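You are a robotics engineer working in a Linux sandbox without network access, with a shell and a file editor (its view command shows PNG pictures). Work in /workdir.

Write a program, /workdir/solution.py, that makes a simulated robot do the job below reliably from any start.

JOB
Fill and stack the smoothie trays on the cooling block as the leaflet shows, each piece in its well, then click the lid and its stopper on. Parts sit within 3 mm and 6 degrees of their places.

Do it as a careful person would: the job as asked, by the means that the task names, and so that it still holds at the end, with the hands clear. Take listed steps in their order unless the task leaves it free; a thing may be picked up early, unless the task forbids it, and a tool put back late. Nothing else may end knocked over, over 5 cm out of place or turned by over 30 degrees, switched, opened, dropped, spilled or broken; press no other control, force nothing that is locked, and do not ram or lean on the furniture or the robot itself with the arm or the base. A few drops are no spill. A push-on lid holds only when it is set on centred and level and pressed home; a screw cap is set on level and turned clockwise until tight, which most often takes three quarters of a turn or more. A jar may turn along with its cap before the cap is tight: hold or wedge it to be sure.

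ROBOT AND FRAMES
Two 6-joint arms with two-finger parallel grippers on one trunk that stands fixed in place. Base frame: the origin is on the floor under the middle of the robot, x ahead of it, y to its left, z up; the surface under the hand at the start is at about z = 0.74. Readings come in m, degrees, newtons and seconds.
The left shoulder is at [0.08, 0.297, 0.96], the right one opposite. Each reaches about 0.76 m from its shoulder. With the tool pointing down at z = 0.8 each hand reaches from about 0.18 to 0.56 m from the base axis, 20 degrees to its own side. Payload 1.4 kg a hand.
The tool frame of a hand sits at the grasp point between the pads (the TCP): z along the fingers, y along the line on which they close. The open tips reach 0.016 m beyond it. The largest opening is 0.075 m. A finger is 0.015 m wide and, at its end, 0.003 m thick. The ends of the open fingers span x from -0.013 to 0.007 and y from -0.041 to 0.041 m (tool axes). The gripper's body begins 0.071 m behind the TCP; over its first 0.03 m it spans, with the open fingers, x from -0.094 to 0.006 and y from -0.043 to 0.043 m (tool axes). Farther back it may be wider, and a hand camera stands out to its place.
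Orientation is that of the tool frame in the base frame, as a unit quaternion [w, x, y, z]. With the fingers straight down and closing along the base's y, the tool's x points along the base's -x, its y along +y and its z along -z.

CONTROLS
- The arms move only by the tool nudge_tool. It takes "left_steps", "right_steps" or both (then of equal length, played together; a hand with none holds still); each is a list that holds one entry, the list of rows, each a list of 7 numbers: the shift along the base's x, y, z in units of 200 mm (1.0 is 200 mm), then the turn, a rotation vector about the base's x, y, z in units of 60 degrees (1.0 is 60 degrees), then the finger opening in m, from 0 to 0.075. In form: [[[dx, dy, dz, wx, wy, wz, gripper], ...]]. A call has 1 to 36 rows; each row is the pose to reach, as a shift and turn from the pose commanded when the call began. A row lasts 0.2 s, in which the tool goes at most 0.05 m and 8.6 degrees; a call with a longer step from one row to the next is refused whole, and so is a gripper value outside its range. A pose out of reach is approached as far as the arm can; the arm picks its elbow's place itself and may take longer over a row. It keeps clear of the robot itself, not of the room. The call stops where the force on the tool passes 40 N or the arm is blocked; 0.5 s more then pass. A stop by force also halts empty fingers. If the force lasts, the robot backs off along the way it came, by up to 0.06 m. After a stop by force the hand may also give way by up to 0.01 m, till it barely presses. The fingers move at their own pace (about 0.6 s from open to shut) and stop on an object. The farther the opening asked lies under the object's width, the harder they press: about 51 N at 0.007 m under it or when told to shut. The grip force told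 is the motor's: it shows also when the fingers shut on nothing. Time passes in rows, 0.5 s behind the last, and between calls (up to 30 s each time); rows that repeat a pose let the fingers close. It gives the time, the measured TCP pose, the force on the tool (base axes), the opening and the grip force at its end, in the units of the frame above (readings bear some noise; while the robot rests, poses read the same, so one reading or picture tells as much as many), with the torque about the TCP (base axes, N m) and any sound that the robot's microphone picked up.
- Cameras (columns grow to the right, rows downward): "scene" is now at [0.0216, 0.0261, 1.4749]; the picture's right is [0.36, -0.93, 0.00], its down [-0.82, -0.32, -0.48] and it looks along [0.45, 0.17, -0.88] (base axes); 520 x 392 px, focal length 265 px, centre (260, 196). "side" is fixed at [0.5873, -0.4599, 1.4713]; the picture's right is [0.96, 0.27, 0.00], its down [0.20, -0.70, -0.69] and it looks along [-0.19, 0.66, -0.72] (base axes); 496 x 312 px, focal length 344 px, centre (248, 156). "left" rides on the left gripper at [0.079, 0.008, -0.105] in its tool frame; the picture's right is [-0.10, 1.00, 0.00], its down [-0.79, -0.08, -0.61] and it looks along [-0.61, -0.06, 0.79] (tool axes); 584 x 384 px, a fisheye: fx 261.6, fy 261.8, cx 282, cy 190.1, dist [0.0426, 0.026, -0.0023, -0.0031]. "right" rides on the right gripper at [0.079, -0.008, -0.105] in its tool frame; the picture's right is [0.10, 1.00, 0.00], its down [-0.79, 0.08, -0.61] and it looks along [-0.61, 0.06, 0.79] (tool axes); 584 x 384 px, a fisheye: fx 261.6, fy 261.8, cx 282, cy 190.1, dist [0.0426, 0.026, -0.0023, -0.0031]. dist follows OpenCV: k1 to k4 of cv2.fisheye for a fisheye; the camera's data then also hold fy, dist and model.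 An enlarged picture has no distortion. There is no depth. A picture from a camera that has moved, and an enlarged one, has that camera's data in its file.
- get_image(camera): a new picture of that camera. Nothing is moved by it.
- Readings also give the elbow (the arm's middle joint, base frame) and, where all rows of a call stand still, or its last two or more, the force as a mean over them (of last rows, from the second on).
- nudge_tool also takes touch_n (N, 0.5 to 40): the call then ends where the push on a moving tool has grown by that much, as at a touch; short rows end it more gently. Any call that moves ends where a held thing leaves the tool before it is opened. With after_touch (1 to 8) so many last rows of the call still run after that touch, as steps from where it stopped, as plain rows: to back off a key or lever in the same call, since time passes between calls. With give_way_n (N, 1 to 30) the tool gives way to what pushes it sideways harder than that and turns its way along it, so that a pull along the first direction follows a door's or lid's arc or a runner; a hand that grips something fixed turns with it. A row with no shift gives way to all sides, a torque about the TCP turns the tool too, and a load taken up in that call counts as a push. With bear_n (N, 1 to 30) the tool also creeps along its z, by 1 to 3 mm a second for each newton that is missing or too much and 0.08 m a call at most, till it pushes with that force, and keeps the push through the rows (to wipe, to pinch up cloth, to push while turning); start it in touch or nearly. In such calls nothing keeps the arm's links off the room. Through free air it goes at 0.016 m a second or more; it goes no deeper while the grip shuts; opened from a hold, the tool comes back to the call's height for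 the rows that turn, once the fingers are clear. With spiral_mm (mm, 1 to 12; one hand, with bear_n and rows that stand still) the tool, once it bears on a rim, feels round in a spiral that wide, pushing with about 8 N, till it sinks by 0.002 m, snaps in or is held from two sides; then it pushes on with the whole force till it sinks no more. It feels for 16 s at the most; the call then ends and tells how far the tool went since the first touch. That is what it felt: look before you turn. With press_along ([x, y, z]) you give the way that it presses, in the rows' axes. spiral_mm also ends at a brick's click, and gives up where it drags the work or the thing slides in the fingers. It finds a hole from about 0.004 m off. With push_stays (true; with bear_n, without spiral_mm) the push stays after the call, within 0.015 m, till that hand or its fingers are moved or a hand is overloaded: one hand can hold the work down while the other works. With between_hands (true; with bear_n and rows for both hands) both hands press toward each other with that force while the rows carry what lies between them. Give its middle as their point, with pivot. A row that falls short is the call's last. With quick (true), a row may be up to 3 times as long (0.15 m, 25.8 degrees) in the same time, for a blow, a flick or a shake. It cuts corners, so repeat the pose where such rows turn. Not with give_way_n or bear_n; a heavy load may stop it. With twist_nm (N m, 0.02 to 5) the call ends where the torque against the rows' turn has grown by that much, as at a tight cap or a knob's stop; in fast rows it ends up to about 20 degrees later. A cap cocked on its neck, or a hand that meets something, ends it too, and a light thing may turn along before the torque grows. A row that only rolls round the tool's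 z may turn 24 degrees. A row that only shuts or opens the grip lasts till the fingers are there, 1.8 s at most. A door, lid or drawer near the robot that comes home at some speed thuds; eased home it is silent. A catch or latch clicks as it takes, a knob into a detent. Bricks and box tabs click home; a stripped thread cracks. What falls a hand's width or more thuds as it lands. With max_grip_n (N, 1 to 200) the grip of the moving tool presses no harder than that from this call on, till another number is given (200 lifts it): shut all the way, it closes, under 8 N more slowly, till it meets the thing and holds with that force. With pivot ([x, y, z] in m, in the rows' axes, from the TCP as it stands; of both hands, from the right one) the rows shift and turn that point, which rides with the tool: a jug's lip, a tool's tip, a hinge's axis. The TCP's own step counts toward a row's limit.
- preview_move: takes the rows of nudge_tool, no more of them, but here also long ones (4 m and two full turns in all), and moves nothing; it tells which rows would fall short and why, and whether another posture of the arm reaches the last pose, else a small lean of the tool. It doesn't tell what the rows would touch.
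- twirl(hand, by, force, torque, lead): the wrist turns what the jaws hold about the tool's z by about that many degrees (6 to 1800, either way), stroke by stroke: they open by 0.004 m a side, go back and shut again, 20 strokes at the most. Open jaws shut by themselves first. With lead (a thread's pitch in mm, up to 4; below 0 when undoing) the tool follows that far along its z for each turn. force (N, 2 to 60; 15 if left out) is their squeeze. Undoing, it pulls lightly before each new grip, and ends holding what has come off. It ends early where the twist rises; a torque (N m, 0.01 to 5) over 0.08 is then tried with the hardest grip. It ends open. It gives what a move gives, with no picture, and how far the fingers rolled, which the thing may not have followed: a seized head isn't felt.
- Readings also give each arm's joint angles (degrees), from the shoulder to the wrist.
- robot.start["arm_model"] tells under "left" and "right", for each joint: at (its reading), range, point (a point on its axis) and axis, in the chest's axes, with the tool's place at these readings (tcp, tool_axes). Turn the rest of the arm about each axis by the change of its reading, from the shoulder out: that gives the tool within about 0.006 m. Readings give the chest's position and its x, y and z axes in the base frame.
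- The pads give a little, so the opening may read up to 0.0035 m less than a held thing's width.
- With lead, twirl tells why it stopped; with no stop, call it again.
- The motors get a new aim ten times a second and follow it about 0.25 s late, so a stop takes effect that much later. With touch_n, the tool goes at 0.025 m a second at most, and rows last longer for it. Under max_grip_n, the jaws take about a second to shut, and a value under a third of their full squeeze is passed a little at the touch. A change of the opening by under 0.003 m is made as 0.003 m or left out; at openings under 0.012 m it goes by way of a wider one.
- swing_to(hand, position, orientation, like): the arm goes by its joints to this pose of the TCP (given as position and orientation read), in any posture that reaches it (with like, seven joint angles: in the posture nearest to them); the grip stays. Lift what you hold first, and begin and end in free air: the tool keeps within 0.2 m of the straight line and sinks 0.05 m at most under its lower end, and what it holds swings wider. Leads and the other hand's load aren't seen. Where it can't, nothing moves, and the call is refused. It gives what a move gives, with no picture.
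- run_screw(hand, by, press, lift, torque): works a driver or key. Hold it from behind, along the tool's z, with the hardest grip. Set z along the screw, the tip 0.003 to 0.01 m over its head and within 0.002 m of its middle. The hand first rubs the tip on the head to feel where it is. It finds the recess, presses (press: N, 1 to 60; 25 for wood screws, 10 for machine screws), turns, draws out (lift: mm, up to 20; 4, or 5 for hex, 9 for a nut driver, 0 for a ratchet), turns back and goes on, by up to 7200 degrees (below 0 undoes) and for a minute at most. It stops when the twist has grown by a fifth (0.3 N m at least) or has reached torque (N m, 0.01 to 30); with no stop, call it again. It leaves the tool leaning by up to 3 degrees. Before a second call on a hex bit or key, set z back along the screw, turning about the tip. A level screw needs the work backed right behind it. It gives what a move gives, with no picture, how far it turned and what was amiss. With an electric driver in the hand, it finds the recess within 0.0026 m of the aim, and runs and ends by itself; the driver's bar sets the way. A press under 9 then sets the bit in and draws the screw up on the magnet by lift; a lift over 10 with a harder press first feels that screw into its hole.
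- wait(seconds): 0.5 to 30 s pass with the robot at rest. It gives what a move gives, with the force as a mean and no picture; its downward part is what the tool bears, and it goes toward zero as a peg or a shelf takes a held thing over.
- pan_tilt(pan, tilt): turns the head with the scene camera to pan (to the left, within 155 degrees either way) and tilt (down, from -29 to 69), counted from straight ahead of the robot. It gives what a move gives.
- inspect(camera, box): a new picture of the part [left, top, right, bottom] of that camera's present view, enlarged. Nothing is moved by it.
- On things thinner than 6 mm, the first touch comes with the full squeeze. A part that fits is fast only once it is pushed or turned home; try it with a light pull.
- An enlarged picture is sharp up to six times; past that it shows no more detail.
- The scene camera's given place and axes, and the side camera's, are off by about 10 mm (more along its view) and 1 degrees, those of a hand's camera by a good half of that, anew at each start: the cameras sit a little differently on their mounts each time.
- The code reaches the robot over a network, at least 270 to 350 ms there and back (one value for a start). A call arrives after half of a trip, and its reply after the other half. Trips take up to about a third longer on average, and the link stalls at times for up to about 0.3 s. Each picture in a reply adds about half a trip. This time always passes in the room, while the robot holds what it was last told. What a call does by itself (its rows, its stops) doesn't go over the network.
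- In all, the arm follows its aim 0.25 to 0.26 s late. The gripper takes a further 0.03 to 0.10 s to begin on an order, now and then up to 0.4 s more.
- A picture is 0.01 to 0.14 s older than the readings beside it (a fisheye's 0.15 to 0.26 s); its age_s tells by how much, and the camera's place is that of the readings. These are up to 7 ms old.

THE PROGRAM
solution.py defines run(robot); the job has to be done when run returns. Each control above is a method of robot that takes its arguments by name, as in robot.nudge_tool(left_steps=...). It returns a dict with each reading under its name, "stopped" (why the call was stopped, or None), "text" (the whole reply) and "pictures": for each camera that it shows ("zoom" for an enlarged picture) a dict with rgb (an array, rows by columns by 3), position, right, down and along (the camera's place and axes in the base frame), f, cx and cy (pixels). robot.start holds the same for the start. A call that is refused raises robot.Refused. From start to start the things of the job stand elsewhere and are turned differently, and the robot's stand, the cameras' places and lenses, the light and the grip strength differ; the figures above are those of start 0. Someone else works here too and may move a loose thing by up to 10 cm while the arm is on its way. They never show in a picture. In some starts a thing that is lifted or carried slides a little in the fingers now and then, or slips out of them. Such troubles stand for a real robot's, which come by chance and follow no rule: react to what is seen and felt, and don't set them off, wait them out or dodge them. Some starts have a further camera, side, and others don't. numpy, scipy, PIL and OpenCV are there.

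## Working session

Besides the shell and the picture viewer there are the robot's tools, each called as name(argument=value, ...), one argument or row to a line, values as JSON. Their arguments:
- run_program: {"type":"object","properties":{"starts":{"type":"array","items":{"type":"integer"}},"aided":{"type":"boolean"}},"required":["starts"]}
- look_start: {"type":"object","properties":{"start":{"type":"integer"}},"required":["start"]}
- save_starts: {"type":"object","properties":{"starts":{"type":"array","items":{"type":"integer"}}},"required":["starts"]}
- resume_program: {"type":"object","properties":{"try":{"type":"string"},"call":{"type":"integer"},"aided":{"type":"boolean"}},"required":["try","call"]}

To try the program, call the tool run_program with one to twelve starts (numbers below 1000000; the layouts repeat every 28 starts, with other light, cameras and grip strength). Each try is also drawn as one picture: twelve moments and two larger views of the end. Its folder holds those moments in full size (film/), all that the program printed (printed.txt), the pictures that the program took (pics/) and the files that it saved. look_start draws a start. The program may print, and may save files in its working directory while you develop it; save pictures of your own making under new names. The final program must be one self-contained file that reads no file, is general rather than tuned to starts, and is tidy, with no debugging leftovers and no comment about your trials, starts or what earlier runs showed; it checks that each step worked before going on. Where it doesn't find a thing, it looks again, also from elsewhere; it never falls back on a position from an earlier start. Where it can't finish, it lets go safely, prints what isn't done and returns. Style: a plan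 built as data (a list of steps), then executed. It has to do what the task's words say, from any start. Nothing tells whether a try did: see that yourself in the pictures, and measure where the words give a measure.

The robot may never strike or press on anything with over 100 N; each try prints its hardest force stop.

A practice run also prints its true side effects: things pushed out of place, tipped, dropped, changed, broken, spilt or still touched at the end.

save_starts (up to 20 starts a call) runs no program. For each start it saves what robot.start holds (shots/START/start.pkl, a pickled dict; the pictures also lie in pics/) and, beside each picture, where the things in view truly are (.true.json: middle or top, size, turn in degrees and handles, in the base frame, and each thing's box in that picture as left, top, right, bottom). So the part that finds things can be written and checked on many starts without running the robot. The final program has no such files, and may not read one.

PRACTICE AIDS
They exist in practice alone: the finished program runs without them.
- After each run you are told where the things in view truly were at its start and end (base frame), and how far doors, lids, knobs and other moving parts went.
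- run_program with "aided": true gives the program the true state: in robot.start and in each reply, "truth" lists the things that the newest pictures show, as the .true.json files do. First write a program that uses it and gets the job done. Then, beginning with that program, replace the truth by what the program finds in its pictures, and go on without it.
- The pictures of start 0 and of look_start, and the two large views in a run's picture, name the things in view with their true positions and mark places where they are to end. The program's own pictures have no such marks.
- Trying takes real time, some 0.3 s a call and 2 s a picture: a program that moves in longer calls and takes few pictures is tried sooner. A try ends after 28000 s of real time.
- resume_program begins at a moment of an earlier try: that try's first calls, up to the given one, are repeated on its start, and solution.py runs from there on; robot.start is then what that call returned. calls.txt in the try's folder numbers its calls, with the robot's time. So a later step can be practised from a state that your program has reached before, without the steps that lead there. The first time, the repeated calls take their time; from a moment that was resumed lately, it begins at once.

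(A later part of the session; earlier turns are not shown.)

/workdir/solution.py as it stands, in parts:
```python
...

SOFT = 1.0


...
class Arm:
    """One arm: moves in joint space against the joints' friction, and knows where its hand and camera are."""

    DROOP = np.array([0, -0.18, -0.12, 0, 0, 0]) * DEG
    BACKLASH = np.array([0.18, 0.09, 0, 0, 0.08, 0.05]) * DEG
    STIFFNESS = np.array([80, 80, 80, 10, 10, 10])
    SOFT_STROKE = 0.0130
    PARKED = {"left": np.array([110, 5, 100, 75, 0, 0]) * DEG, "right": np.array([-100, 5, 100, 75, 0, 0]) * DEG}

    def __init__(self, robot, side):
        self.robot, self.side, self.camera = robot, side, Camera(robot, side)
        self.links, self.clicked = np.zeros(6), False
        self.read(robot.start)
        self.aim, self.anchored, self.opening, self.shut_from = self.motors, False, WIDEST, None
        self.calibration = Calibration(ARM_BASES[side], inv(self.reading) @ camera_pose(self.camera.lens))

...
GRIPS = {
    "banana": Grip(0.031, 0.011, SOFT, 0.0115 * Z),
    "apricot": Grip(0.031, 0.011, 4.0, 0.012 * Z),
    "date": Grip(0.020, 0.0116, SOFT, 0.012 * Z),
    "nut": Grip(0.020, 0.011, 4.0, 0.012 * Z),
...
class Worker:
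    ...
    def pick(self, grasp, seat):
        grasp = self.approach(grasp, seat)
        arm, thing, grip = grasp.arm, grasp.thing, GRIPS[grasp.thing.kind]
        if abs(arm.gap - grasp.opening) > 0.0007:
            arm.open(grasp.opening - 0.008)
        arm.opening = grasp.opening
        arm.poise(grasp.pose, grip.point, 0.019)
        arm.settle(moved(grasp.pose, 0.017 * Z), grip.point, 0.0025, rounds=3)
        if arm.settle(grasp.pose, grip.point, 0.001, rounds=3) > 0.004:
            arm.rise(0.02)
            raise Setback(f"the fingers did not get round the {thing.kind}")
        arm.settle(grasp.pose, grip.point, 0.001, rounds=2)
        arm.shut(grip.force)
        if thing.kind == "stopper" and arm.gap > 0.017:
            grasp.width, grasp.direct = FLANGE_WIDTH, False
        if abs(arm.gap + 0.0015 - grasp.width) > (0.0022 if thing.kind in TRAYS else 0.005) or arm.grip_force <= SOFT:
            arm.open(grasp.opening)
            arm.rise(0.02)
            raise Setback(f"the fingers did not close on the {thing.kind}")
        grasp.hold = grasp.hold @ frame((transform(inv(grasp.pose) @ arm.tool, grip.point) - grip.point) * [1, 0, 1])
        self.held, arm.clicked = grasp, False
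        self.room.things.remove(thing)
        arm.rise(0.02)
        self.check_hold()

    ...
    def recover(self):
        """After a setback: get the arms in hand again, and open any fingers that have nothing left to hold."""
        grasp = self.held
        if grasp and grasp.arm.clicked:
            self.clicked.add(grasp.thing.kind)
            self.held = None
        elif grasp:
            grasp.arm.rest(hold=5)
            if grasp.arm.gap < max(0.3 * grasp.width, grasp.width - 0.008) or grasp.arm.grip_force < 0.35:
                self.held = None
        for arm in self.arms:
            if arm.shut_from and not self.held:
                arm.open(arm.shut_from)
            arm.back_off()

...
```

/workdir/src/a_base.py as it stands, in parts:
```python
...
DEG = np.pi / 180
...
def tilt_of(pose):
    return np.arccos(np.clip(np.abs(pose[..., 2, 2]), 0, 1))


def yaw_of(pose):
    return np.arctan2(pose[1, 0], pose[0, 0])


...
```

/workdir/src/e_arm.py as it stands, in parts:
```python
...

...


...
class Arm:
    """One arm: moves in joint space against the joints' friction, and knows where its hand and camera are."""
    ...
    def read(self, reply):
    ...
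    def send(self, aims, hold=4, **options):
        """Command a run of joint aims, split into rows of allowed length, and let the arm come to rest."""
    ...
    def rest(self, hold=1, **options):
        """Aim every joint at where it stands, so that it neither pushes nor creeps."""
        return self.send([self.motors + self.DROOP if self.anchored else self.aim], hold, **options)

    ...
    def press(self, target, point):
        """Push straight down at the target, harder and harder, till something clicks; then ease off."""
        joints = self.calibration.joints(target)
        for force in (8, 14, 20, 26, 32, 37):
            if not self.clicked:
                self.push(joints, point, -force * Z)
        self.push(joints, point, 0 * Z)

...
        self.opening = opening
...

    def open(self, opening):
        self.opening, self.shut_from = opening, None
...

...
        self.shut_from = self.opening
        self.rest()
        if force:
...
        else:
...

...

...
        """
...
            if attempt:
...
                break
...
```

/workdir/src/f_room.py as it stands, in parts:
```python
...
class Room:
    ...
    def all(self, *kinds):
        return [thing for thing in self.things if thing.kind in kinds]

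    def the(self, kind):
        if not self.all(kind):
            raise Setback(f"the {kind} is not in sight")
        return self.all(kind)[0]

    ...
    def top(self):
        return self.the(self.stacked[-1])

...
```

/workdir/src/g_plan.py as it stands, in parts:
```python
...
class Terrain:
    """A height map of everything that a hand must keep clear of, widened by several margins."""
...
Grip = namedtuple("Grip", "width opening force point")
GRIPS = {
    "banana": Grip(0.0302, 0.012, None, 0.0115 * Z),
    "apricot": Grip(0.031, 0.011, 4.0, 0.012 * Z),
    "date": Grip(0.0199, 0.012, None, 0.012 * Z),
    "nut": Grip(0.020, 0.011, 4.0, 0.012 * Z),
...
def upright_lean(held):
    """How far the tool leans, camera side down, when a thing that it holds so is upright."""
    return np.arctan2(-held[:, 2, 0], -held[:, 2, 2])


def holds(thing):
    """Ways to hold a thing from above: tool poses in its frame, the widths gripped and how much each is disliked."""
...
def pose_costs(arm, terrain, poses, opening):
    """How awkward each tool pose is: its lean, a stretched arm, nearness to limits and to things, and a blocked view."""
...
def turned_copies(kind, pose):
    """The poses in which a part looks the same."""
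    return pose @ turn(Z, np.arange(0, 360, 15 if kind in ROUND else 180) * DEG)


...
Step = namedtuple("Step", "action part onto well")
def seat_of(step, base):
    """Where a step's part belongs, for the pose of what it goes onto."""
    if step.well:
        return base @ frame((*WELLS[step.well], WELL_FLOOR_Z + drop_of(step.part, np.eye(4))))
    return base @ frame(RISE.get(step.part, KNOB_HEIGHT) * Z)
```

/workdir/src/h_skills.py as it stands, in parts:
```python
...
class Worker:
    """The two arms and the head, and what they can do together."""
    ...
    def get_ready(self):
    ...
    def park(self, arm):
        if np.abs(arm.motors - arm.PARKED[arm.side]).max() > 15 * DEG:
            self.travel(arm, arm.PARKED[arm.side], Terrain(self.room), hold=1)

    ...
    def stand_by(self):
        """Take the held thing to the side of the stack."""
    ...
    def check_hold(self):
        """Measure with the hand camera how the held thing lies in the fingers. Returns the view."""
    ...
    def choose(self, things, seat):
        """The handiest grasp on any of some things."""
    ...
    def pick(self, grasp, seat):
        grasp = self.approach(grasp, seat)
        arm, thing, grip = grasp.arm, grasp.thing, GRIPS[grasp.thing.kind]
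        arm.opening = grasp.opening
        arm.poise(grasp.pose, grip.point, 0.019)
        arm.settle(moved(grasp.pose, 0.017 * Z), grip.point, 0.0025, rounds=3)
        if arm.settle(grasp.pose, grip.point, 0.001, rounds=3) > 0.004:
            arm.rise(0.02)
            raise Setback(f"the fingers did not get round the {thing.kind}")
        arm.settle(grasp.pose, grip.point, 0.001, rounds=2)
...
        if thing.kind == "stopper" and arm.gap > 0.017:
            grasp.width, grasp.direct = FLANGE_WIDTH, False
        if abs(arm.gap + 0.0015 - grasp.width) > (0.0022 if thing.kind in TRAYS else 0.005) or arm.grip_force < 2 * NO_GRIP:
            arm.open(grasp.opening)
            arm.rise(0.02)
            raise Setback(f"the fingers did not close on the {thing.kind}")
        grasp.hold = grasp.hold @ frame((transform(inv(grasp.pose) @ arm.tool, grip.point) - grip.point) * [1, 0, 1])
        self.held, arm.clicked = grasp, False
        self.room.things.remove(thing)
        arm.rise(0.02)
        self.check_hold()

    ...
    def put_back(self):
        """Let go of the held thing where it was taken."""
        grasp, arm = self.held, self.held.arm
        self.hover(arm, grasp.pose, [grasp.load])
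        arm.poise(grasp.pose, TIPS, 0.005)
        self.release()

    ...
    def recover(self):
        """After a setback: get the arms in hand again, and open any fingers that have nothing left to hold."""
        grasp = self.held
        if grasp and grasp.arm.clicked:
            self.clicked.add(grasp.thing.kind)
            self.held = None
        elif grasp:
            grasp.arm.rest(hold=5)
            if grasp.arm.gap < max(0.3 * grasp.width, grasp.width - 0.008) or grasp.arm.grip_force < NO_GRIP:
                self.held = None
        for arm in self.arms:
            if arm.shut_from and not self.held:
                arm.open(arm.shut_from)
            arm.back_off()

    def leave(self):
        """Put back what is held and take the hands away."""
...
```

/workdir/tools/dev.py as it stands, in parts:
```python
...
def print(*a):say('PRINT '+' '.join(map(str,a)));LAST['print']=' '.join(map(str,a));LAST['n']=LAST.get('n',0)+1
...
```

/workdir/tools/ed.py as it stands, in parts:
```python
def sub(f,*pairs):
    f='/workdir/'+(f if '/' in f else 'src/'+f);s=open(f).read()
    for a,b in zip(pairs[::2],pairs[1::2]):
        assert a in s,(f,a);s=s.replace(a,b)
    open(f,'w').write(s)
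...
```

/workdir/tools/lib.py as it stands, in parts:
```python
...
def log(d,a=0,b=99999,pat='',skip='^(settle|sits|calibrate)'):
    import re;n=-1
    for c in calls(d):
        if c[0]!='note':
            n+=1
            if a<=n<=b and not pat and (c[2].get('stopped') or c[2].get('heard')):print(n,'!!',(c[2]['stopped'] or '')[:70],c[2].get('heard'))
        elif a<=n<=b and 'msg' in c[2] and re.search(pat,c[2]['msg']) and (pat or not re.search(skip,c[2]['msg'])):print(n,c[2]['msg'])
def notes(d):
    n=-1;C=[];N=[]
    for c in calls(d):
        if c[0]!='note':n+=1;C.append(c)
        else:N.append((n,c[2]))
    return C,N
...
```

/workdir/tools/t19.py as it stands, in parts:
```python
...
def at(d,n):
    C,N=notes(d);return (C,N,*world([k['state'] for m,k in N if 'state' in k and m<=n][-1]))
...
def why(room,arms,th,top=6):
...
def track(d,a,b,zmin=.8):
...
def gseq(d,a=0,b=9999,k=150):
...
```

```bash
cd /workdir
cat tools/x7.py; grep -n "SOFT\|\.shut(" src/*.py; tools/r <<'E'
from ed import *
s=open('src/e_arm.py').read()
s=s[:s.index('    def open(self, opening):')]+'''    def set_fingers(self, opening, force=UNLIMITED):
        self.opening = opening
        self.send([self.aim], hold=2 if opening else 9, max_grip_n=force)

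    def open(self, opening):
        self.opening, self.shut_from = opening, None
        self.rest(hold=3, max_grip_n=UNLIMITED)

    def shut(self, force, width):
        """Shut the fingers with some force or, without one, as gently as soft food of that width needs."""
        self.shut_from = self.opening
        self.rest()
        if force:
            self.set_fingers(0.0, force)
        else:
            self.pinch(width - 0.001)

    def pinch(self, gap):
        """Close to a gap by the fingers' least stroke, and to ever smaller ones till they press.

        Less than that stroke is asked for, so that no way is left over which would set off another, crushing one.
        """
        for attempt in range(6):
            if attempt:
                self.set_fingers(gap + LEAST_STROKE + 0.005)
            self.set_fingers(gap + LEAST_STROKE)
            self.set_fingers(self.gap - 0.64 * LEAST_STROKE)
            if self.grip_force > LIGHT_GRIP:
                break
            gap -= 0.0006 if self.grip_force > NO_GRIP else 0.001
'''
open('src/e_arm.py','w').write(s)
sub('e_arm.py','SOFT = 1.0\n','NO_GRIP, LIGHT_GRIP, UNLIMITED = 0.35, 1.4, 200\nLEAST_STROKE = 0.003\n','    SOFT_STROKE = 0.0130\n','')
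sub('g_plan.py','Grip(0.031, 0.011, SOFT,','Grip(0.0302, 0.012, None,','Grip(0.020, 0.0116, SOFT,','Grip(0.0199, 0.012, None,')
sub('h_skills.py','''        if abs(arm.gap - grasp.opening) > 0.0007:
            arm.open(grasp.opening - 0.008)
''','','arm.shut(grip.force)','arm.shut(grip.force, grasp.width + 0.002 * (tilt_of(thing.pose) > 15 * DEG))','arm.grip_force <= SOFT','arm.grip_force < 2 * NO_GRIP','grip_force < 0.35','grip_force < NO_GRIP')
E
tools/r tools/lint.py
```

```text
def experiment(robot):
  w=Worker(robot);w.get_ready()
  for rep in range(2):
    for i,t in enumerate(w.room.all("banana")[:6]+w.room.all("date")[:4]):
        try:
            w.recover();w.pick(w.choose([t],None),None);a=w.held.arm
            w.stand_by();w.check_hold();w.put_back();w.park(a)
        except Setback as e:print(e);w.leave()
    w.survey()
src/e_arm.py:4:SOFT = 1.0
src/e_arm.py:43:    SOFT_STROKE = 0.0130
src/e_arm.py:219:            start, self.opening = self.opening, self.opening - self.SOFT_STROKE if force == SOFT else 0.0
src/e_arm.py:221:            if self.grip_force > SOFT or force != SOFT:
src/g_plan.py:62:    "banana": Grip(0.031, 0.011, SOFT, 0.0115 * Z),
src/g_plan.py:64:    "date": Grip(0.020, 0.0116, SOFT, 0.012 * Z),
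src/h_skills.py:216:        arm.shut(grip.force)
src/h_skills.py:219:        if abs(arm.gap + 0.0015 - grasp.width) > (0.0022 if thing.kind in TRAYS else 0.005) or arm.grip_force <= SOFT:
undefined top self
unused {'SIDE'}
```

```bash
cd /workdir; sed -i 's/for attempt in range(6):\n            if attempt/X/' src/e_arm.py; tools/r <<'E'
from ed import *
sub('e_arm.py','''for attempt in range(6):
            if attempt:''','''for attempt in range(8):
            if attempt:''')
E
cat > tools/x8.py <<'E'
_sh=Arm.shut
def _shut(s,f,w):
    o=s.opening
    for i in range(3):_sh(s,f,w);s.open(o)
    _sh(s,f,w)
Arm.shut=_shut
def experiment(robot):
    w=Worker(robot);w.get_ready()
    for i,t in enumerate(w.room.all("banana")[:6]+w.room.all("date")[:4]):
        try:
            w.recover();w.pick(w.choose([t],None),None);a=w.held.arm
            w.stand_by();w.check_hold();w.put_back();w.park(a)
        except Setback as e:print(e);w.leave()
E
tools/r tools/build.py tools/rec.py tools/dev.py tools/x8.py
```

```text
(no output)
```

run_program(
  starts=[307,310,303],
  aided=true,
)

```text
start 307: the program ran to its end; ended at 716 s after 358 calls; force stops 0; side effects: none; picture: runs/047_start307/film.png
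truly, at the start (base frame, m): cooling block middle [0.52, 0.118, 0.755], turned 5.0 degrees; yellow freezer tray middle [0.66, 0.515, 0.768], turned -36.0 degrees; banana round middle [0.432, -0.187, 0.76], turned 10.0 degrees; banana round middle [0.429, -0.129, 0.76], turned 13.0 degrees; banana round middle [0.485, -0.015, 0.76], turned -148.0 degrees; large date middle [0.491, -0.138, 0.758], turned 164.0 degrees; large date middle [0.449, -0.073, 0.758], turned -83.0 degrees; green freezer tray middle [0.54, 0.332, 0.768], turned 0.0 degrees; banana round middle [0.403, -0.026, 0.76], turned -21.0 degrees; dried apricot middle [0.377, -0.131, 0.758], turned -10.0 degrees; banana round middle [0.376, -0.24, 0.76], turned -16.0 degrees; brazil nut middle [0.485, -0.24, 0.758], turned -1.0 degrees; brazil nut middle [0.486, -0.188, 0.758], turned 1.0 degrees; pink freezer tray middle [0.415, 0.52, 0.768], turned -90.0 degrees; dried apricot middle [0.346, -0.061, 0.758], turned -44.0 degrees; banana round middle [0.376, -0.184, 0.76], turned -11.0 degrees
truly, at the end (base frame, m): cooling block middle [0.52, 0.118, 0.755], turned 5.0 degrees; yellow freezer tray middle [0.66, 0.515, 0.768], turned -36.0 degrees; banana round middle [0.432, -0.187, 0.76], turned 10.0 degrees; banana round middle [0.428, -0.13, 0.76], turned 13.0 degrees; banana round middle [0.483, -0.016, 0.76], turned -148.0 degrees; large date middle [0.489, -0.138, 0.758], turned 163.0 degrees; large date middle [0.451, -0.073, 0.758], turned -83.0 degrees; green freezer tray middle [0.54, 0.332, 0.768], turned 0.0 degrees; banana round middle [0.403, -0.026, 0.76], turned -21.0 degrees; dried apricot middle [0.377, -0.131, 0.758], turned -10.0 degrees; banana round middle [0.376, -0.241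, 0.76], turned -16.0 degrees; brazil nut middle [0.485, -0.24, 0.758], turned -1.0 degrees; brazil nut middle [0.486, -0.188, 0.758], turned 1.0 degrees; pink freezer tray middle [0.415, 0.52, 0.768], turned -90.0 degrees; dried apricot middle [0.346, -0.061, 0.758], turned -44.0 degrees; banana round middle [0.376, -0.185, 0.76], turned -11.0 degrees
cpu 16 prints 4 the right arm did not get there: stopped in row 3 (right hand): the he

start 310: the program ran to its end; ended at 850 s after 421 calls; force stops 0; side effects: none; picture: runs/047_start310/film.png
truly, at the start (base frame, m): cooling block middle [0.48, 0.179, 0.755], turned -89.0 degrees; yellow freezer tray middle [0.575, 0.57, 0.768], turned -90.0 degrees; banana round middle [0.432, -0.136, 0.76], turned 10.0 degrees; banana round middle [0.429, -0.078, 0.76], turned 13.0 degrees; banana round middle [0.432, -0.021, 0.76], turned 11.0 degrees; large date middle [0.325, -0.136, 0.748], turned -89.0 degrees; large date middle [0.483, -0.126, 0.758], turned 104.0 degrees; green freezer tray middle [0.393, 0.363, 0.768], turned -8.0 degrees; banana round middle [0.324, 0.071, 0.75], turned -22.0 degrees; dried apricot middle [0.377, -0.08, 0.758], turned -10.0 degrees; banana round middle [0.343, -0.207, 0.76], turned 114.0 degrees; brazil nut middle [0.485, -0.189, 0.758], turned -1.0 degrees; brazil nut middle [0.603, -0.209, 0.758], turned 152.0 degrees; pink freezer tray middle [0.415, 0.57, 0.768], turned -90.0 degrees; dried apricot middle [0.323, -0.003, 0.752], turned 67.0 degrees; banana round middle [0.426, 0.043, 0.76], turned 2.0 degrees
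truly, at the end (base frame, m): cooling block middle [0.48, 0.179, 0.755], turned -89.0 degrees; yellow freezer tray middle [0.575, 0.57, 0.768], turned -90.0 degrees; banana round middle [0.432, -0.138, 0.76], turned 10.0 degrees; banana round middle [0.429, -0.079, 0.76], turned 13.0 degrees; banana round middle [0.432, -0.021, 0.76], turned 11.0 degrees; large date middle [0.325, -0.136, 0.748], turned -91.0 degrees; large date middle [0.484, -0.126, 0.758], turned 103.0 degrees; green freezer tray middle [0.393, 0.363, 0.768], turned -8.0 degrees; banana round middle [0.323, 0.072, 0.75], turned -22.0 degrees; dried apricot middle [0.377, -0.08, 0.758], turned -10.0 degrees; banana round middle [0.343, -0.207, 0.76], turned 114.0 degrees; brazil nut middle [0.485, -0.189, 0.758], turned -1.0 degrees; brazil nut middle [0.603, -0.209, 0.758], turned 152.0 degrees; pink freezer tray middle [0.415, 0.57, 0.768], turned -90.0 degrees; dried apricot middle [0.322, -0.003, 0.751], turned 67.0 degrees; banana round middle [0.425, 0.043, 0.76], turned 2.0 degrees
cpu 20 prints None

start 303: the program ran to its end; ended at 757 s after 390 calls; force stops 0; side effects: none; picture: runs/047_start303/film.png
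truly, at the start (base frame, m): cooling block middle [0.461, 0.185, 0.755], turned -95.0 degrees; yellow freezer tray middle [0.525, 0.57, 0.768], turned -90.0 degrees; banana round middle [0.382, -0.137, 0.76], turned 10.0 degrees; banana round middle [0.335, -0.093, 0.76], turned -1.0 degrees; banana round middle [0.33, -0.02, 0.76], turned -115.0 degrees; large date middle [0.434, -0.08, 0.758], turned -8.0 degrees; large date middle [0.275, -0.09, 0.749], turned -93.0 degrees; green freezer tray middle [0.49, 0.382, 0.768], turned 0.0 degrees; banana round middle [0.348, 0.075, 0.755], turned -143.0 degrees; dried apricot middle [0.444, -0.023, 0.758], turned -102.0 degrees; banana round middle [0.274, -0.188, 0.755], turned 101.0 degrees; brazil nut middle [0.435, -0.19, 0.758], turned -1.0 degrees; brazil nut middle [0.436, -0.138, 0.758], turned 1.0 degrees; pink freezer tray middle [0.337, 0.56, 0.768], turned -74.0 degrees; dried apricot middle [0.271, -0.021, 0.751], turned -116.0 degrees; banana round middle [0.275, 0.059, 0.755], turned 150.0 degrees
truly, at the end (base frame, m): cooling block middle [0.461, 0.185, 0.755], turned -95.0 degrees; yellow freezer tray middle [0.525, 0.57, 0.768], turned -90.0 degrees; banana round middle [0.381, -0.138, 0.76], turned 10.0 degrees; banana round middle [0.334, -0.096, 0.76], turned -2.0 degrees; banana round middle [0.332, -0.022, 0.76], turned -115.0 degrees; large date middle [0.434, -0.08, 0.758], turned -9.0 degrees; large date middle [0.275, -0.09, 0.749], turned -93.0 degrees; green freezer tray middle [0.49, 0.382, 0.768], turned 0.0 degrees; banana round middle [0.347, 0.073, 0.756], turned -142.0 degrees; dried apricot middle [0.444, -0.023, 0.758], turned -102.0 degrees; banana round middle [0.272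, -0.189, 0.755], turned 102.0 degrees; brazil nut middle [0.435, -0.19, 0.758], turned -1.0 degrees; brazil nut middle [0.436, -0.138, 0.758], turned 1.0 degrees; pink freezer tray middle [0.337, 0.56, 0.768], turned -74.0 degrees; dried apricot middle [0.271, -0.021, 0.751], turned -116.0 degrees; banana round middle [0.274, 0.056, 0.755], turned 152.0 degrees
cpu 17 prints 2 the date is no longer where it was
```

```bash
cd /workdir; cat > tools/t27.py <<'E'
from t19 import *
# pinch statistics
R=[]
for d in sorted(sum((glob.glob(f'runs/{p}*') for p in sys.argv[1:]),[])):
    C,N=notes(d[5:]);prev=None
    for n,c in enumerate(C):
        if c[0]!='nudge_tool':continue
        h='left' if 'left_steps' in c[1] else 'right';o=c[1][h+'_steps'][0][-1][-1]*1e3;g=c[2][h+'_finger_gap']*1e3;F=c[2][h+'_finger_force']
        if prev and abs(o-prev[1]+1.92)<.002 and 'max_grip_n' in c[1]:R.append([int(d.split('start')[1]),n,prev[0],prev[1],g,F,bool(c[2]['stopped']),F,F,0,o])
        elif R and o==R[-1][-1]:R[-1][7]=max(R[-1][7],F);R[-1][8]=min(R[-1][8],F);R[-1][9]+=bool(c[2]['stopped'])
        prev=(o,g)
R=np.array(R);print(len(R),'G error',np.percentile(R[:,3]-R[:,2],[0,5,50,95,100]).round(2))
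for G in sorted(set(R[:,3].round(1))):
    r=R[R[:,3].round(1)==G];print(G,len(r),'gap',r[:,4].min().round(1),r[:,4].max().round(1),'F',r[:,5].min(),np.median(r[:,5]).round(1),r[:,5].max(),'later',r[:,8].min(),r[:,7].max(),'stops',[(int(x[0]),int(x[1])) for x in r if x[6]],int(r[:,9].sum()))
E
tools/r tools/t27.py 047; tools/r tools/grade.py 047
```

```text
156 G error [-0.6 -0.5 -0.1  0.5  0.6]
20.7 1 gap 18.7 18.7 F 5.1 5.1 5.1 later 5.1 5.1 stops [] 0
21.1 1 gap 18.5 18.5 F 1.8 1.8 1.8 later 1.6 2.1 stops [] 0
21.3 1 gap 19.0 19.0 F 4.0 4.0 4.0 later 4.0 4.0 stops [] 0
21.4 3 gap 19.1 19.1 F 2.8 3.2 3.2 later 2.8 3.2 stops [] 0
21.5 4 gap 19.2 19.2 F 3.5 3.7 4.2 later 3.0 4.2 stops [] 0
21.6 7 gap 19.1 19.3 F 3.0 3.4 4.0 later 2.8 4.1 stops [] 0
21.8 4 gap 19.2 21.8 F 0.1 2.4 2.8 later 0.1 2.8 stops [] 0
22.0 1 gap 19.4 19.4 F 2.6 2.6 2.6 later 2.6 2.6 stops [] 0
22.1 9 gap 19.1 19.5 F 0.2 1.8 2.1 later 0.2 2.1 stops [] 0
22.2 3 gap 19.5 19.5 F 1.6 1.8 1.9 later 1.6 1.9 stops [] 0
22.3 2 gap 19.6 19.6 F 1.1 1.6 2.0 later 1.1 2.0 stops [] 0
22.4 2 gap 19.6 22.4 F 0.1 0.6 1.1 later 0.1 1.1 stops [] 0
30.8 10 gap 28.6 28.8 F 4.7 5.2 5.8 later 4.7 5.8 stops [(307, 110), (307, 128), (307, 193), (307, 210)] 0
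31.6 6 gap 29.4 29.4 F 3.1 3.4 3.7 later 3.1 3.7 stops [] 0
31.7 7 gap 29.3 29.3 F 2.7 3.0 3.6 later 2.7 3.9 stops [] 0
31.9 17 gap 29.3 31.9 F 0.0 0.1 3.7 later 0.0 3.7 stops [] 0
32.0 2 gap 29.5 29.5 F 2.6 3.1 3.6 later 2.6 3.6 stops [] 0
32.1 1 gap 29.4 29.4 F 3.0 3.0 3.0 later 2.3 3.3 stops [] 0
32.2 7 gap 29.6 29.6 F 1.6 2.0 2.2 later 1.6 2.2 stops [] 0
32.4 18 gap 29.6 29.9 F 1.4 2.0 3.1 later 1.4 3.1 stops [] 0
32.5 1 gap 29.8 29.8 F 1.9 1.9 1.9 later 1.9 1.9 stops [] 0
32.6 3 gap 29.9 29.9 F 1.4 1.5 2.0 later 1.2 2.0 stops [] 0
32.7 4 gap 30.0 30.0 F 0.9 1.8 2.1 later 0.9 2.1 stops [] 0
32.8 2 gap 32.8 32.8 F 0.0 0.0 0.1 later 0.0 0.1 stops [] 0
32.9 1 gap 30.2 30.2 F 1.8 1.8 1.8 later 1.8 1.8 stops [] 0
33.2 6 gap 30.2 30.5 F 0.6 1.0 1.5 later 0.4 1.5 stops [] 0
33.8 9 gap 30.8 30.8 F 0.0 0.1 0.4 later 0.0 0.4 stops [] 0
34.0 4 gap 31.1 31.1 F 0.0 0.0 0.2 later 0.0 0.2 stops [] 0
34.3 3 gap 31.3 31.3 F 0.0 0.0 0.1 later 0.0 0.1 stops [] 0
40.7 1 gap 38.5 38.5 F 4.4 4.4 4.4 later 4.4 4.4 stops [] 0
40.8 1 gap 38.6 38.6 F 4.7 4.7 4.7 later 4.7 4.7 stops [] 0
41.6 1 gap 39.1 39.1 F 2.4 2.4 2.4 later 2.4 2.4 stops [] 0
41.8 1 gap 41.8 41.8 F 0.2 0.2 0.2 later 0.2 0.2 stops [] 0
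41.9 1 gap 41.9 41.9 F 0.0 0.0 0.0 later 0.0 0.0 stops [] 0
42.0 1 gap 39.4 39.4 F 2.0 2.0 2.0 later 2.0 2.0 stops [] 0
42.1 1 gap 39.4 39.4 F 1.7 1.7 1.7 later 1.2 2.2 stops [] 0
42.5 2 gap 39.8 39.8 F 1.4 1.5 1.6 later 1.4 1.6 stops [] 0
42.6 2 gap 39.8 39.9 F 1.5 1.6 1.7 later 1.1 1.7 stops [] 0
42.9 1 gap 40.0 40.0 F 0.9 0.9 0.9 later 0.9 0.9 stops [] 0
43.4 1 gap 40.6 40.6 F 0.4 0.4 0.4 later 0.4 0.4 stops [] 0
43.6 1 gap 40.6 40.6 F 0.1 0.1 0.1 later 0.1 0.1 stops [] 0
43.7 1 gap 40.7 40.7 F 0.2 0.2 0.2 later 0.2 0.2 stops [] 0
43.9 1 gap 41.0 41.0 F 0.1 0.1 0.1 later 0.1 0.1 stops [] 0
44.5 1 gap 41.3 41.3 F 0.0 0.0 0.0 later 0.0 0.0 stops [] 0
047_start303 calls 391 t 757 snaps 0 thuds []
    316 no date is within reach
    321 date is no longer where it was
047_start307 calls 359 t 716 snaps 0 thuds []
    110 (right hand): held thing left tool ,128 ,193 ,210
047_start310 calls 422 t 850 snaps 0 thuds []
```

```bash
cd /workdir; tools/r <<'E'
import sys,io,contextlib;sys.argv=['x','047']
with contextlib.redirect_stdout(io.StringIO()):from t27 import *
K=Counter((int(r[0]),round(float(r[3]-r[2]),1),bool(r[3]-r[4]<1)) for r in R)
for s in (303,307,310):print(s,[f"{k[1]}{'X'*k[2]}:{v}" for k,v in sorted(K.items()) if k[0]==s])
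gseq('047_start307',60,135);gseq('047_start310',60,110)
E
```

```text
303 ['-0.6:6', '-0.5:1', '-0.4:6', '-0.3:6', '-0.3X:1', '-0.2:9', '0.0:6', '0.1:4', '0.2:12', '0.3:1', '0.5:2', '0.6:2']
307 ['-0.5:3', '-0.4:8', '-0.3:6', '-0.3X:7', '-0.2:1', '-0.2X:1', '-0.1:2', '0.1:1', '0.2:10', '0.3X:1', '0.4:4', '0.5:1', '0.5X:1']
310 ['-0.5:5', '-0.4:9', '-0.3:3', '-0.3X:1', '-0.2:1', '-0.1:3', '0.0:8', '0.1:2', '0.1X:1', '0.2:4', '0.3:6', '0.4:4', '0.5:4', '0.5X:1', '0.6X:2']
047_start307 37 42.2>41.9 [200]32.2>31.9 [200]30.0>29.3/2.1 [200]42.2>42.5 [200]32.2>32.4 [200]30.5>29.9/2.1 [200]42.2>41.8 [200]32.2>31.9 [200]30.0>31.9 [200]36.2>35.8 [200]31.2>30.8 [200]28.9>28.8/5.1 [200]42.2>41.8 [200]32.2>31.9 [200]30.0>31.9 [200]36.2>35.8 [200]31.2>30.8 [200]28.9>28.8/5.1 [200]42.2>41.8 [200]32.2>31.9 [200]30.0>31.9 [200]36.2>35.8 [200]31.2>30.8 [200]28.9>28.8/5.7 [200]42.2>41.8 [200]32.2>31.9 [200]30.0>31.9 [200]36.2>35.8 [200]31.2>30.8 [200]28.9>28.8/4.7! [200]42.2>41.8 [200]32.2>31.9 [200]30.0>31.9 [200]36.2>35.8 [200]31.2>30.8/0.5 [200]28.9>28.8/5.2! [200]42.2>41.8
047_start310 21 [200]42.2>41.9 [200]32.2>31.9 [200]30.0>31.9 [200]36.2>35.7 [200]31.2>30.8 [200]28.9>28.7/5.3 [200]42.2>41.7 [200]32.2>31.7 [200]29.8>29.3/3.0 [200]42.2>42.3 [200]32.2>32.2 [200]30.3>29.6/1.7 [200]42.2>42.6 [200]32.2>31.7 [200]29.8>29.3/3.6 [200]42.2>42.3 [200]32.2>32.2 [200]30.3>29.6/1.8 [200]42.2>42.6 [200]32.2>31.7 [200]29.8>29.3/3.0
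```

```bash
cd /workdir; tools/r <<'E'
from ed import *
sub('e_arm.py','''            self.set_fingers(self.gap - 0.64 * LEAST_STROKE)
''','''            start = self.gap
            for share in (0.67, 0.8, 0.93):
                if start - self.gap < 0.001:
                    self.set_fingers(start - share * LEAST_STROKE)
''')
from t19 import *
log('046_start295',820,1000,pat='===|survey|choose|approach|carried|shut|resting')
E
```

```text
823 resting apricot sup 0.60 [364.1 -75.4 758.4] yaw -177 tilt 0.0 floors [0.750]
823 approach left apricot at [364.1 -75.4 758.4] yaw -177 tilt 0.0 cost 3.4 w 0.031 lean 23 direct True
831 shut gap 29.7 force 3.5
835 carried to [505.6 63.0 841.0] yaw 160 tilt 0.1 lean 28
852 survey b/y/g/p ban1 apr2 dat2 sto1 pin1 lid1 hol1
853 === apricot in the pink tray (round 2)
853 choose left apricot at [505.8 60.3 842.1] yaw -167 tilt 0.0 cost 4.3 w 0.031 lean 30 direct True
857 resting apricot sup 0.53 [506.0 61.2 841.7] yaw -178 tilt 0.1 floors [0.833]
857 approach left apricot at [506.0 61.2 841.7] yaw -178 tilt 0.1 cost 4.9 w 0.031 lean 30 direct True
861 shut gap 29.7 force 4.0
865 carried to [505.6 63.0 841.0] yaw -155 tilt 0.1 lean 35
884 survey b/y/g/p ban1 apr2 dat2 sto1 pin1 lid1 hol1
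884 === lid on the pink tray
884 choose right lid at [536.1 -136.9 754.8] yaw 90 tilt 0.2 cost 6.0 w 0.038 lean 15 direct False
887 approach right lid at [536.4 -137.5 755.8] yaw 90 tilt 0.3 cost 6.0 w 0.038 lean 15 direct False
890 shut gap 36.2 force 44.3
894 carried to [367.0 -124.0 757.0] yaw 105 tilt 0.0 lean 15
907 survey b/y/g/p ban1 apr2 dat2 sto1 pin1 lid1 hol1
907 === lid on the pink tray
907 choose left lid at [366.5 -122.8 754.6] yaw 105 tilt 0.2 cost 3.2 w 0.038 lean 22 direct True
911 approach left lid at [368.3 -121.1 755.6] yaw 105 tilt 0.2 cost 3.2 w 0.038 lean 22 direct True
916 shut gap 37.0 force 43.4
920 carried to [457.0 93.8 866.2] yaw 176 tilt 0.1 lean 23
945 survey b/y/g/p sto1 pin1 lid1 hol1
945 === stopper on the lid
945 choose right stopper at [509.7 -298.9 756.3] yaw 146 tilt 0.0 cost 5.4 w 0.014 lean 0 direct False
949 resting stopper sup 0.86 [512.2 -301.2 754.5] yaw 150 tilt 0.0 floors [0.750]
949 approach right stopper at [512.2 -301.2 754.5] yaw 150 tilt 0.0 cost 5.6 w 0.014 lean 0 direct False
953 shut gap 12.7 force 36.6
957 carried to [356.0 -76.0 756.3] yaw 75 tilt 0.0 lean 1
969 survey b/y/g/p sto1 pin1 lid1 hol1
969 === stopper on the lid
969 choose right stopper at [353.2 -75.4 756.3] yaw 166 tilt 0.0 cost 15.1 w 0.014 lean 0 direct False
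973 resting stopper sup 0.86 [355.0 -76.5 755.6] yaw 166 tilt 0.0 floors [0.750]
973 approach right stopper at [355.0 -76.5 755.6] yaw 166 tilt 0.0 cost 15.1 w 0.014 lean 0 direct False
977 shut gap 12.5 force 36.9
981 carried to [356.0 -76.0 756.3] yaw 150 tilt 0.0 lean 0
991 survey b/y/g/p sto1 pin1 lid1 hol1
991 === stopper on the lid
991 choose right stopper at [354.0 -74.7 756.3] yaw 164 tilt 0.0 cost 17.1 w 0.014 lean 0 direct False
995 resting stopper sup 0.87 [356.4 -75.2 755.5] yaw 165 tilt 0.0 floors [0.750]
995 approach right stopper at [356.4 -75.2 755.5] yaw 165 tilt 0.0 cost 15.2 w 0.014 lean 0 direct False
999 shut gap 12.7 force 41.4
```

```bash
cd /workdir; tools/r <<'E'
from t19 import *
C,N,room,arms=at('046_start295',969);th=room.the('stopper');why(room,arms[:1],th,4)
seat=seat_of(Step('plug','stopper','lid',None),room.top.pose);print(seat[:3,3])
T=Terrain(room,th);taken,held,w,c=holds(th);P=th.pose@taken;a=arms[0]
pc=pose_costs(a,T,P,.03);ok=np.where(np.isfinite(pc)&(w<.02))[0]
on=1.5*pose_costs(a,T,turned_copies('stopper',seat)@held[ok,None],.03).min(1);L=(upright_lean(held[ok])/DEG).round(1)
for l in sorted(set(L)):print(l,pc[ok][L==l].min().round(1),on[L==l].min().round(1),round((l/24)**4,1))
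E
```

```text
left 376
[[  0.   0.  41.  14.   0.  38. -59.  45.  92.  22.  31. -55.]
 [  0.   0.  45.  14.   0.  38. -57.  41. 100.  10.  24. -38.]
 [  0.   0.  47.  14.   0.  30. -56.  47.  86.  30.  24. -55.]
 [  0.   0.  47.  14.   0.  38. -60.  50.  81.  39.  35. -73.]]
[0.45 0.09 0.88]
-37.5 2.0 2.9 6.0
-30.0 1.4 2.2 2.4
-22.5 1.1 1.6 0.8
-15.0 0.9 1.4 0.2
-7.5 0.7 1.4 0.0
0.0 0.7 1.5 0.0
7.5 0.8 1.6 0.0
15.0 0.6 0.9 0.2
22.5 0.7 1.2 0.8
30.0 1.1 1.8 2.4
37.5 1.6 2.6 6.0
45.0 2.3 3.6 12.4
52.5 3.1 4.9 22.9
```

```bash
cd /workdir; tools/r <<'E'
from t19 import *
log('046_start295',918,945,skip='^(sits|calibrate)');log('046_start295',946,1100,pat='nested')
C,N=notes('046_start295');print([(t['name'],t['centre'],t['yaw'],t['tilt']) for t in C[944][2]['truth'] if t['size'][0]>.15])
print([(t[0],t[1][:3,3],yaw_of(t[1])/DEG,t[2]) for m,k in N if m in(907,945,969) and 'state' in k and k.get('who') for t in k['state']['things'] if t[0] in('lid','pink tray')])
E
```

```text
918 check_hold grey sup 0.85 d [-0.4 0.0 0.6 0.3 0.2 0.0]
920 carried to [457.0 93.8 866.2] yaw 176 tilt 0.1 lean 23
921 check_hold grey sup 0.76 d [0.2 -0.1 0.0 0.1 -0.0 -0.0]
922 watch_hold grey sup 0.59 d [0.7 0.7 1.3 -0.6 -1.3 -0.1]
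922 nest pink sup 0.54 d [-0.2 -1.5 -0.0 0.0 0.0 0.1]
924 settle 1 calls miss 1.5/2.0 off [-1.0 -0.0 1.5 -0.2 0.2 0.3]
924 lowered h 10.0 miss 1.5 off [-1.3 0.5 11.1 -0.2 0.2 0.3]
925 check_hold grey sup 0.77 d [1.0 -0.8 1.0 -0.4 1.4 0.1]
926 watch_hold grey sup 0.61 d [-1.0 -0.2 -1.2 -0.2 -0.2 -0.1]
930 settle 4 calls miss 0.8/1.0 off [-0.7 -0.5 -0.1 -0.0 0.4 0.0]
930 lowered h -1.0 miss 0.8 off [-0.6 -0.4 -1.8 -0.0 0.4 0.0]
931 settle 1 calls miss 1.6/1.0 off [-1.5 0.4 -0.1 0.2 1.0 -0.1]
931 lowered h -1.0 miss 1.6 off [-1.2 0.2 -2.4 0.2 1.0 -0.1]
932 push [-1.7 -1.5 -0.0] moved [-2.5 -1.8 0.3 -0.5 0.5 -0.2]
933 push [-1.1 -0.9 -6.0] moved [-2.7 -1.5 -4.5 -2.0 1.3 0.1]
934 push [-0.0 -0.0 -8.0] moved [1.7 0.8 -0.6 -0.2 -0.3 0.2]
935 push [-0.0 -0.0 -14.0] moved [-0.6 -0.0 -0.5 -0.0 0.1 -0.0]
936 !!  snap
936 push [-0.0 -0.0 -20.0] moved [-1.3 1.3 -1.7 0.1 0.3 0.1]
937 push [0.0 0.0 0.0] moved [2.2 -1.3 1.7 -0.3 -0.5 -0.0]
937 press True calls 4
942 nested False lid d [-1.8 -2.6 -2.6 0.1 0.2 -179.9]
945 survey b/y/g/p sto1 pin1 lid1 hol1
945 === stopper on the lid
945 choose right stopper at [509.7 -298.9 756.3] yaw 146 tilt 0.0 cost 5.4 w 0.014 lean 0 direct False
966 nested False lid d [2.2 -0.3 -3.2 0.9 0.1 -179.9]
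988 nested False lid d [2.4 1.8 -4.5 2.3 -0.8 -179.6]
1012 nested False lid d [2.3 2.9 -4.3 2.4 -0.5 -179.9]
1035 nested False lid d [2.2 2.8 -4.2 2.5 -0.3 -179.9]
1059 nested False lid d [2.2 2.9 -4.0 2.5 -0.4 -179.9]
1080 nested False lid d [2.1 2.8 -3.9 2.5 -0.3 -179.9]
[('cooling block', [0.46, 0.089, 0.755], 176.0, 0), ('yellow freezer tray', [0.459, 0.089, 0.783], 176.0, 0), ('green freezer tray', [0.459, 0.089, 0.814], -4.0, 0), ('pink freezer tray', [0.458, 0.088, 0.845], 176.0, 0)]
[('lid', array([ 0.37, -0.12,  0.75]), np.float64(105.0748169051573), 0.8820871183815232), ('pink tray', array([0.46, 0.09, 0.86]), np.float64(-4.402771885885508), 0.7403591461084221), ('lid', array([0.46, 0.09, 0.86]), np.float64(175.7462782792203), 0.9501725672095315), ('pink tray', array([0.45, 0.09, 0.86]), np.float64(-4.30525270785666), 0.7403591461084221), ('lid', array([0.46, 0.09, 0.86]), np.float64(175.7462782792203), 0.9501725672095315), ('pink tray', array([0.45, 0.09, 0.86]), np.float64(-4.604478190146265), 0.7403591461084221)]
```

```bash
cd /workdir; tools/r <<'E'
from t19 import *
import re
R=[]
for d in sorted(glob.glob('runs/039*')+glob.glob('runs/04[56]*')):
    C,N=notes(d[5:])
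    for n,k in N:
        m=k.get('msg','')
        if m.startswith('nested'):R.append((d[14:],m.split()[1],m.split()[2],*map(float,m.split('[')[1][:-1].split()[2:5])))
for kind in('yellow','green','pink','lid'):
    r=[x for x in R if x[2]==kind];v=np.array([x[3:] for x in r if x[1]=='True']);print(kind,len(v),v.min(0),v.max(0),[(x[0],*x[3:]) for x in r if x[1]!='True'][:5])
log('046_start303',975,1020);track('046_start303',990,1020)
log('046_start309',355,379);log('046_start313',716,750);log('046_start313',905,966)
E
```

```text
yellow 25 [-1.1 -0.2 -0.6] [0.6 0.8 0.1] []
green 25 [-0.8 -0.4 -0.7] [0.9 0.4 0.3] []
pink 24 [-1.2 -0.2 -0.3] [0.7 0.3 0.3] []
lid 14 [-2.1 -0.6 -0.7] [-0.8  0.7  0.7] [('295', -2.6, 0.1, 0.2), ('295', -3.2, 0.9, 0.1), ('295', -4.5, 2.3, -0.8), ('295', -4.3, 2.4, -0.5), ('295', -4.2, 2.5, -0.3)]
975 lowered h 7.0 miss 1.8 off [1.8 0.1 6.7 0.1 -0.3 -0.0]
976 sight pink sup 0.66 d [0.0 -0.9 0.1 0.0 -0.1 0.1]
977 check_hold apricot sup 0.68 d [-0.1 -0.0 0.1 0.2 0.7 0.2]
981 lowered h 2.5 miss 0.9 off [-0.8 0.2 1.7 0.1 0.5 -0.1]
982 sight pink sup 0.69 d [-0.5 -0.4 0.1 0.2 -0.1 0.1]
983 check_hold apricot sup 0.61 d [-0.0 0.0 0.1 -0.0 -0.9 0.1]
983 lowered h 2.5 miss 0.7 off [-0.3 -0.3 1.7 0.5 -0.2 -0.2]
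991 survey b/y/g/p ban1 apr2 dat2 sto1 pin1 lid1
991 === apricot in the pink tray (round 2)
991 choose left apricot at [275.5 -18.8 753.0] yaw 178 tilt 0.0 cost 3.0 w 0.031 lean 22 direct True
995 resting apricot sup 0.77 [275.3 -16.3 754.5] yaw 180 tilt 24.7 floors [0.740 0.750]
998 resting apricot sup 0.74 [275.0 -16.6 753.4] yaw 177 tilt 24.1 floors [0.740 0.750]
998 approach left apricot at [275.0 -16.6 753.4] yaw 177 tilt 24.1 cost 3.5 w 0.031 lean 16 direct True
1002 shut gap 29.2 force 2.3
1004 check_hold apricot sup 0.60 d [1.0 0.8 0.2 3.4 1.6 -0.3]
1005 !! stopped in row 21 (left hand): the held thing left the tool; the comma None
1005 PRINT apricot in the pink tray (round 2): the left arm did not get there: stopped in row 21 (left hand): the held thing left the tool; the commanded pose is now the measured one
1014 survey b/y/g/p ban1 apr1 dat2 sto1 pin1 lid1
1014 === apricot in the pink tray (round 2)
990 gree7(460,186,814,-95,0) pink13(459,186,845,-95,0)
1005 drie14(451,134,848,1,44)
361 survey b/y/g ban3 apr3 dat7 nut6 sto1 gre1 pin1 lid1 hol1
361 === nut in the green tray (long 2)
361 choose left nut at [272.9 679.6 769.5] yaw 99 tilt 0.0 cost 38.5 w 0.04 lean 11 direct True
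365 PRINT nut in the green tray (long 2): the nut is no longer where it was
374 survey b/y/g ban3 apr3 dat6 nut6 sto1 gre1 pin1 lid1 hol1
374 === nut in the green tray (long 2)
374 choose left nut at [272.3 686.1 769.5] yaw 100 tilt 0.0 cost 43.7 w 0.04 lean 11 direct True
378 PRINT nut in the green tray (long 2): the nut is no longer where it was
721 survey b/y/g/p ban1 apr2 dat2 sto1 pin1 lid1 hol1
721 === banana in the pink tray (middle)
721 choose left banana at [458.2 200.0 767.0] yaw -159 tilt 0.0 cost 2.7 w 0.031 lean 8 direct True
726 PRINT banana in the pink tray (middle): the banana is no longer where it was
733 survey b/y/g/p ban1 apr2 dat2 sto1 pin1 lid1 hol1
733 === banana in the pink tray (middle)
733 choose left banana at [458.3 200.0 767.0] yaw -159 tilt 0.0 cost 6.0 w 0.031 lean 8 direct True
738 PRINT banana in the pink tray (middle): the banana is no longer where it was
744 survey b/y/g/p ban1 apr2 dat2 sto1 pin1 lid1 hol1
744 === banana in the pink tray (middle)
744 choose left banana at [458.2 200.0 767.0] yaw -159 tilt 0.0 cost 8.8 w 0.031 lean 7 direct True
749 PRINT banana in the pink tray (middle): the banana is no longer where it was
907 resting banana sup 0.56 [468.5 206.1 749.8] yaw -160 tilt 0.2 floors [0.740 0.834]
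910 resting banana sup 0.51 [466.6 205.9 749.9] yaw -171 tilt 0.2 floors [0.740 0.834]
910 approach left banana at [466.6 205.9 749.9] yaw -171 tilt 0.2 cost 13.6 w 0.031 lean 24 direct True
914 shut gap 29.2 force 1.6
916 check_hold banana sup 0.82 d [-0.5 -0.1 0.3 -1.7 0.0 -1.1]
919 carried to [512.2 288.0 843.9] yaw 45 tilt 0.1 lean 24
920 sight pink sup 0.68 d [-0.5 0.5 -1.4 0.2 -0.0 0.0]
921 check_hold banana sup 0.86 d [-0.0 -0.1 0.1 -0.3 -11.8 1.4]
924 lowered h 7.0 miss 5.8 off [2.5 -0.1 15.6 -0.7 -1.2 0.7]
925 sight pink sup 0.65 d [0.8 -0.2 -2.3 0.4 0.1 0.2]
926 check_hold banana sup 0.85 d [-0.1 -0.1 0.1 0.3 -0.7 0.3]
930 !! stopped in row 12 (left hand): the held thing left the tool; the comma None
930 PRINT banana in the pink tray (middle): the left arm did not get there: stopped in row 12 (left hand): the held thing left the tool; the commanded pose is now the measured one
936 survey b/y/g/p apr2 dat2 sto1 pin1 lid1 hol1
936 === banana in the pink tray (middle)
938 carried to [514.1 286.1 844.0] yaw 31 tilt 0.1 lean 36
939 sight pink sup 0.66 d [-0.4 0.9 -0.8 0.3 0.2 0.0]
940 check_hold banana sup 0.87 d [0.1 -0.0 0.1 -1.4 -0.4 -1.8]
943 lowered h 7.0 miss 5.5 off [1.8 -1.0 15.5 -0.3 -1.4 -0.7]
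944 sight pink sup 0.67 d [-0.4 -1.6 -2.5 0.4 0.4 -0.3]
945 check_hold banana sup 0.85 d [-0.1 -0.0 0.1 0.2 0.1 0.1]
948 !! stopped in row 10 (left hand): the held thing left the tool; the comma None
948 PRINT banana in the pink tray (middle): the left arm did not get there: stopped in row 10 (left hand): the held thing left the tool; the commanded pose is now the measured one
953 survey b/y/g/p apr2 dat2 sto1 pin1 lid1 hol1
953 === banana in the pink tray (middle)
955 carried to [514.1 286.1 844.0] yaw 31 tilt 0.1 lean 37
956 sight pink sup 0.64 d [-0.1 1.3 -0.5 0.2 0.1 0.2]
957 check_hold banana sup 0.86 d [-0.0 0.0 0.0 -0.1 0.1 -0.0]
960 lowered h 7.0 miss 5.7 off [2.2 -0.9 15.6 -0.7 -0.6 0.6]
961 sight pink sup 0.67 d [0.1 -1.7 -1.6 0.2 0.3 -0.2]
962 check_hold banana sup 0.85 d [-0.0 -0.0 0.1 -0.0 -0.0 0.0]
965 !! stopped in row 11 (left hand): the held thing left the tool; the comma None
965 PRINT banana in the pink tray (middle): the left arm did not get there: stopped in row 11 (left hand): the held thing left the tool; the commanded pose is now the measured one
```

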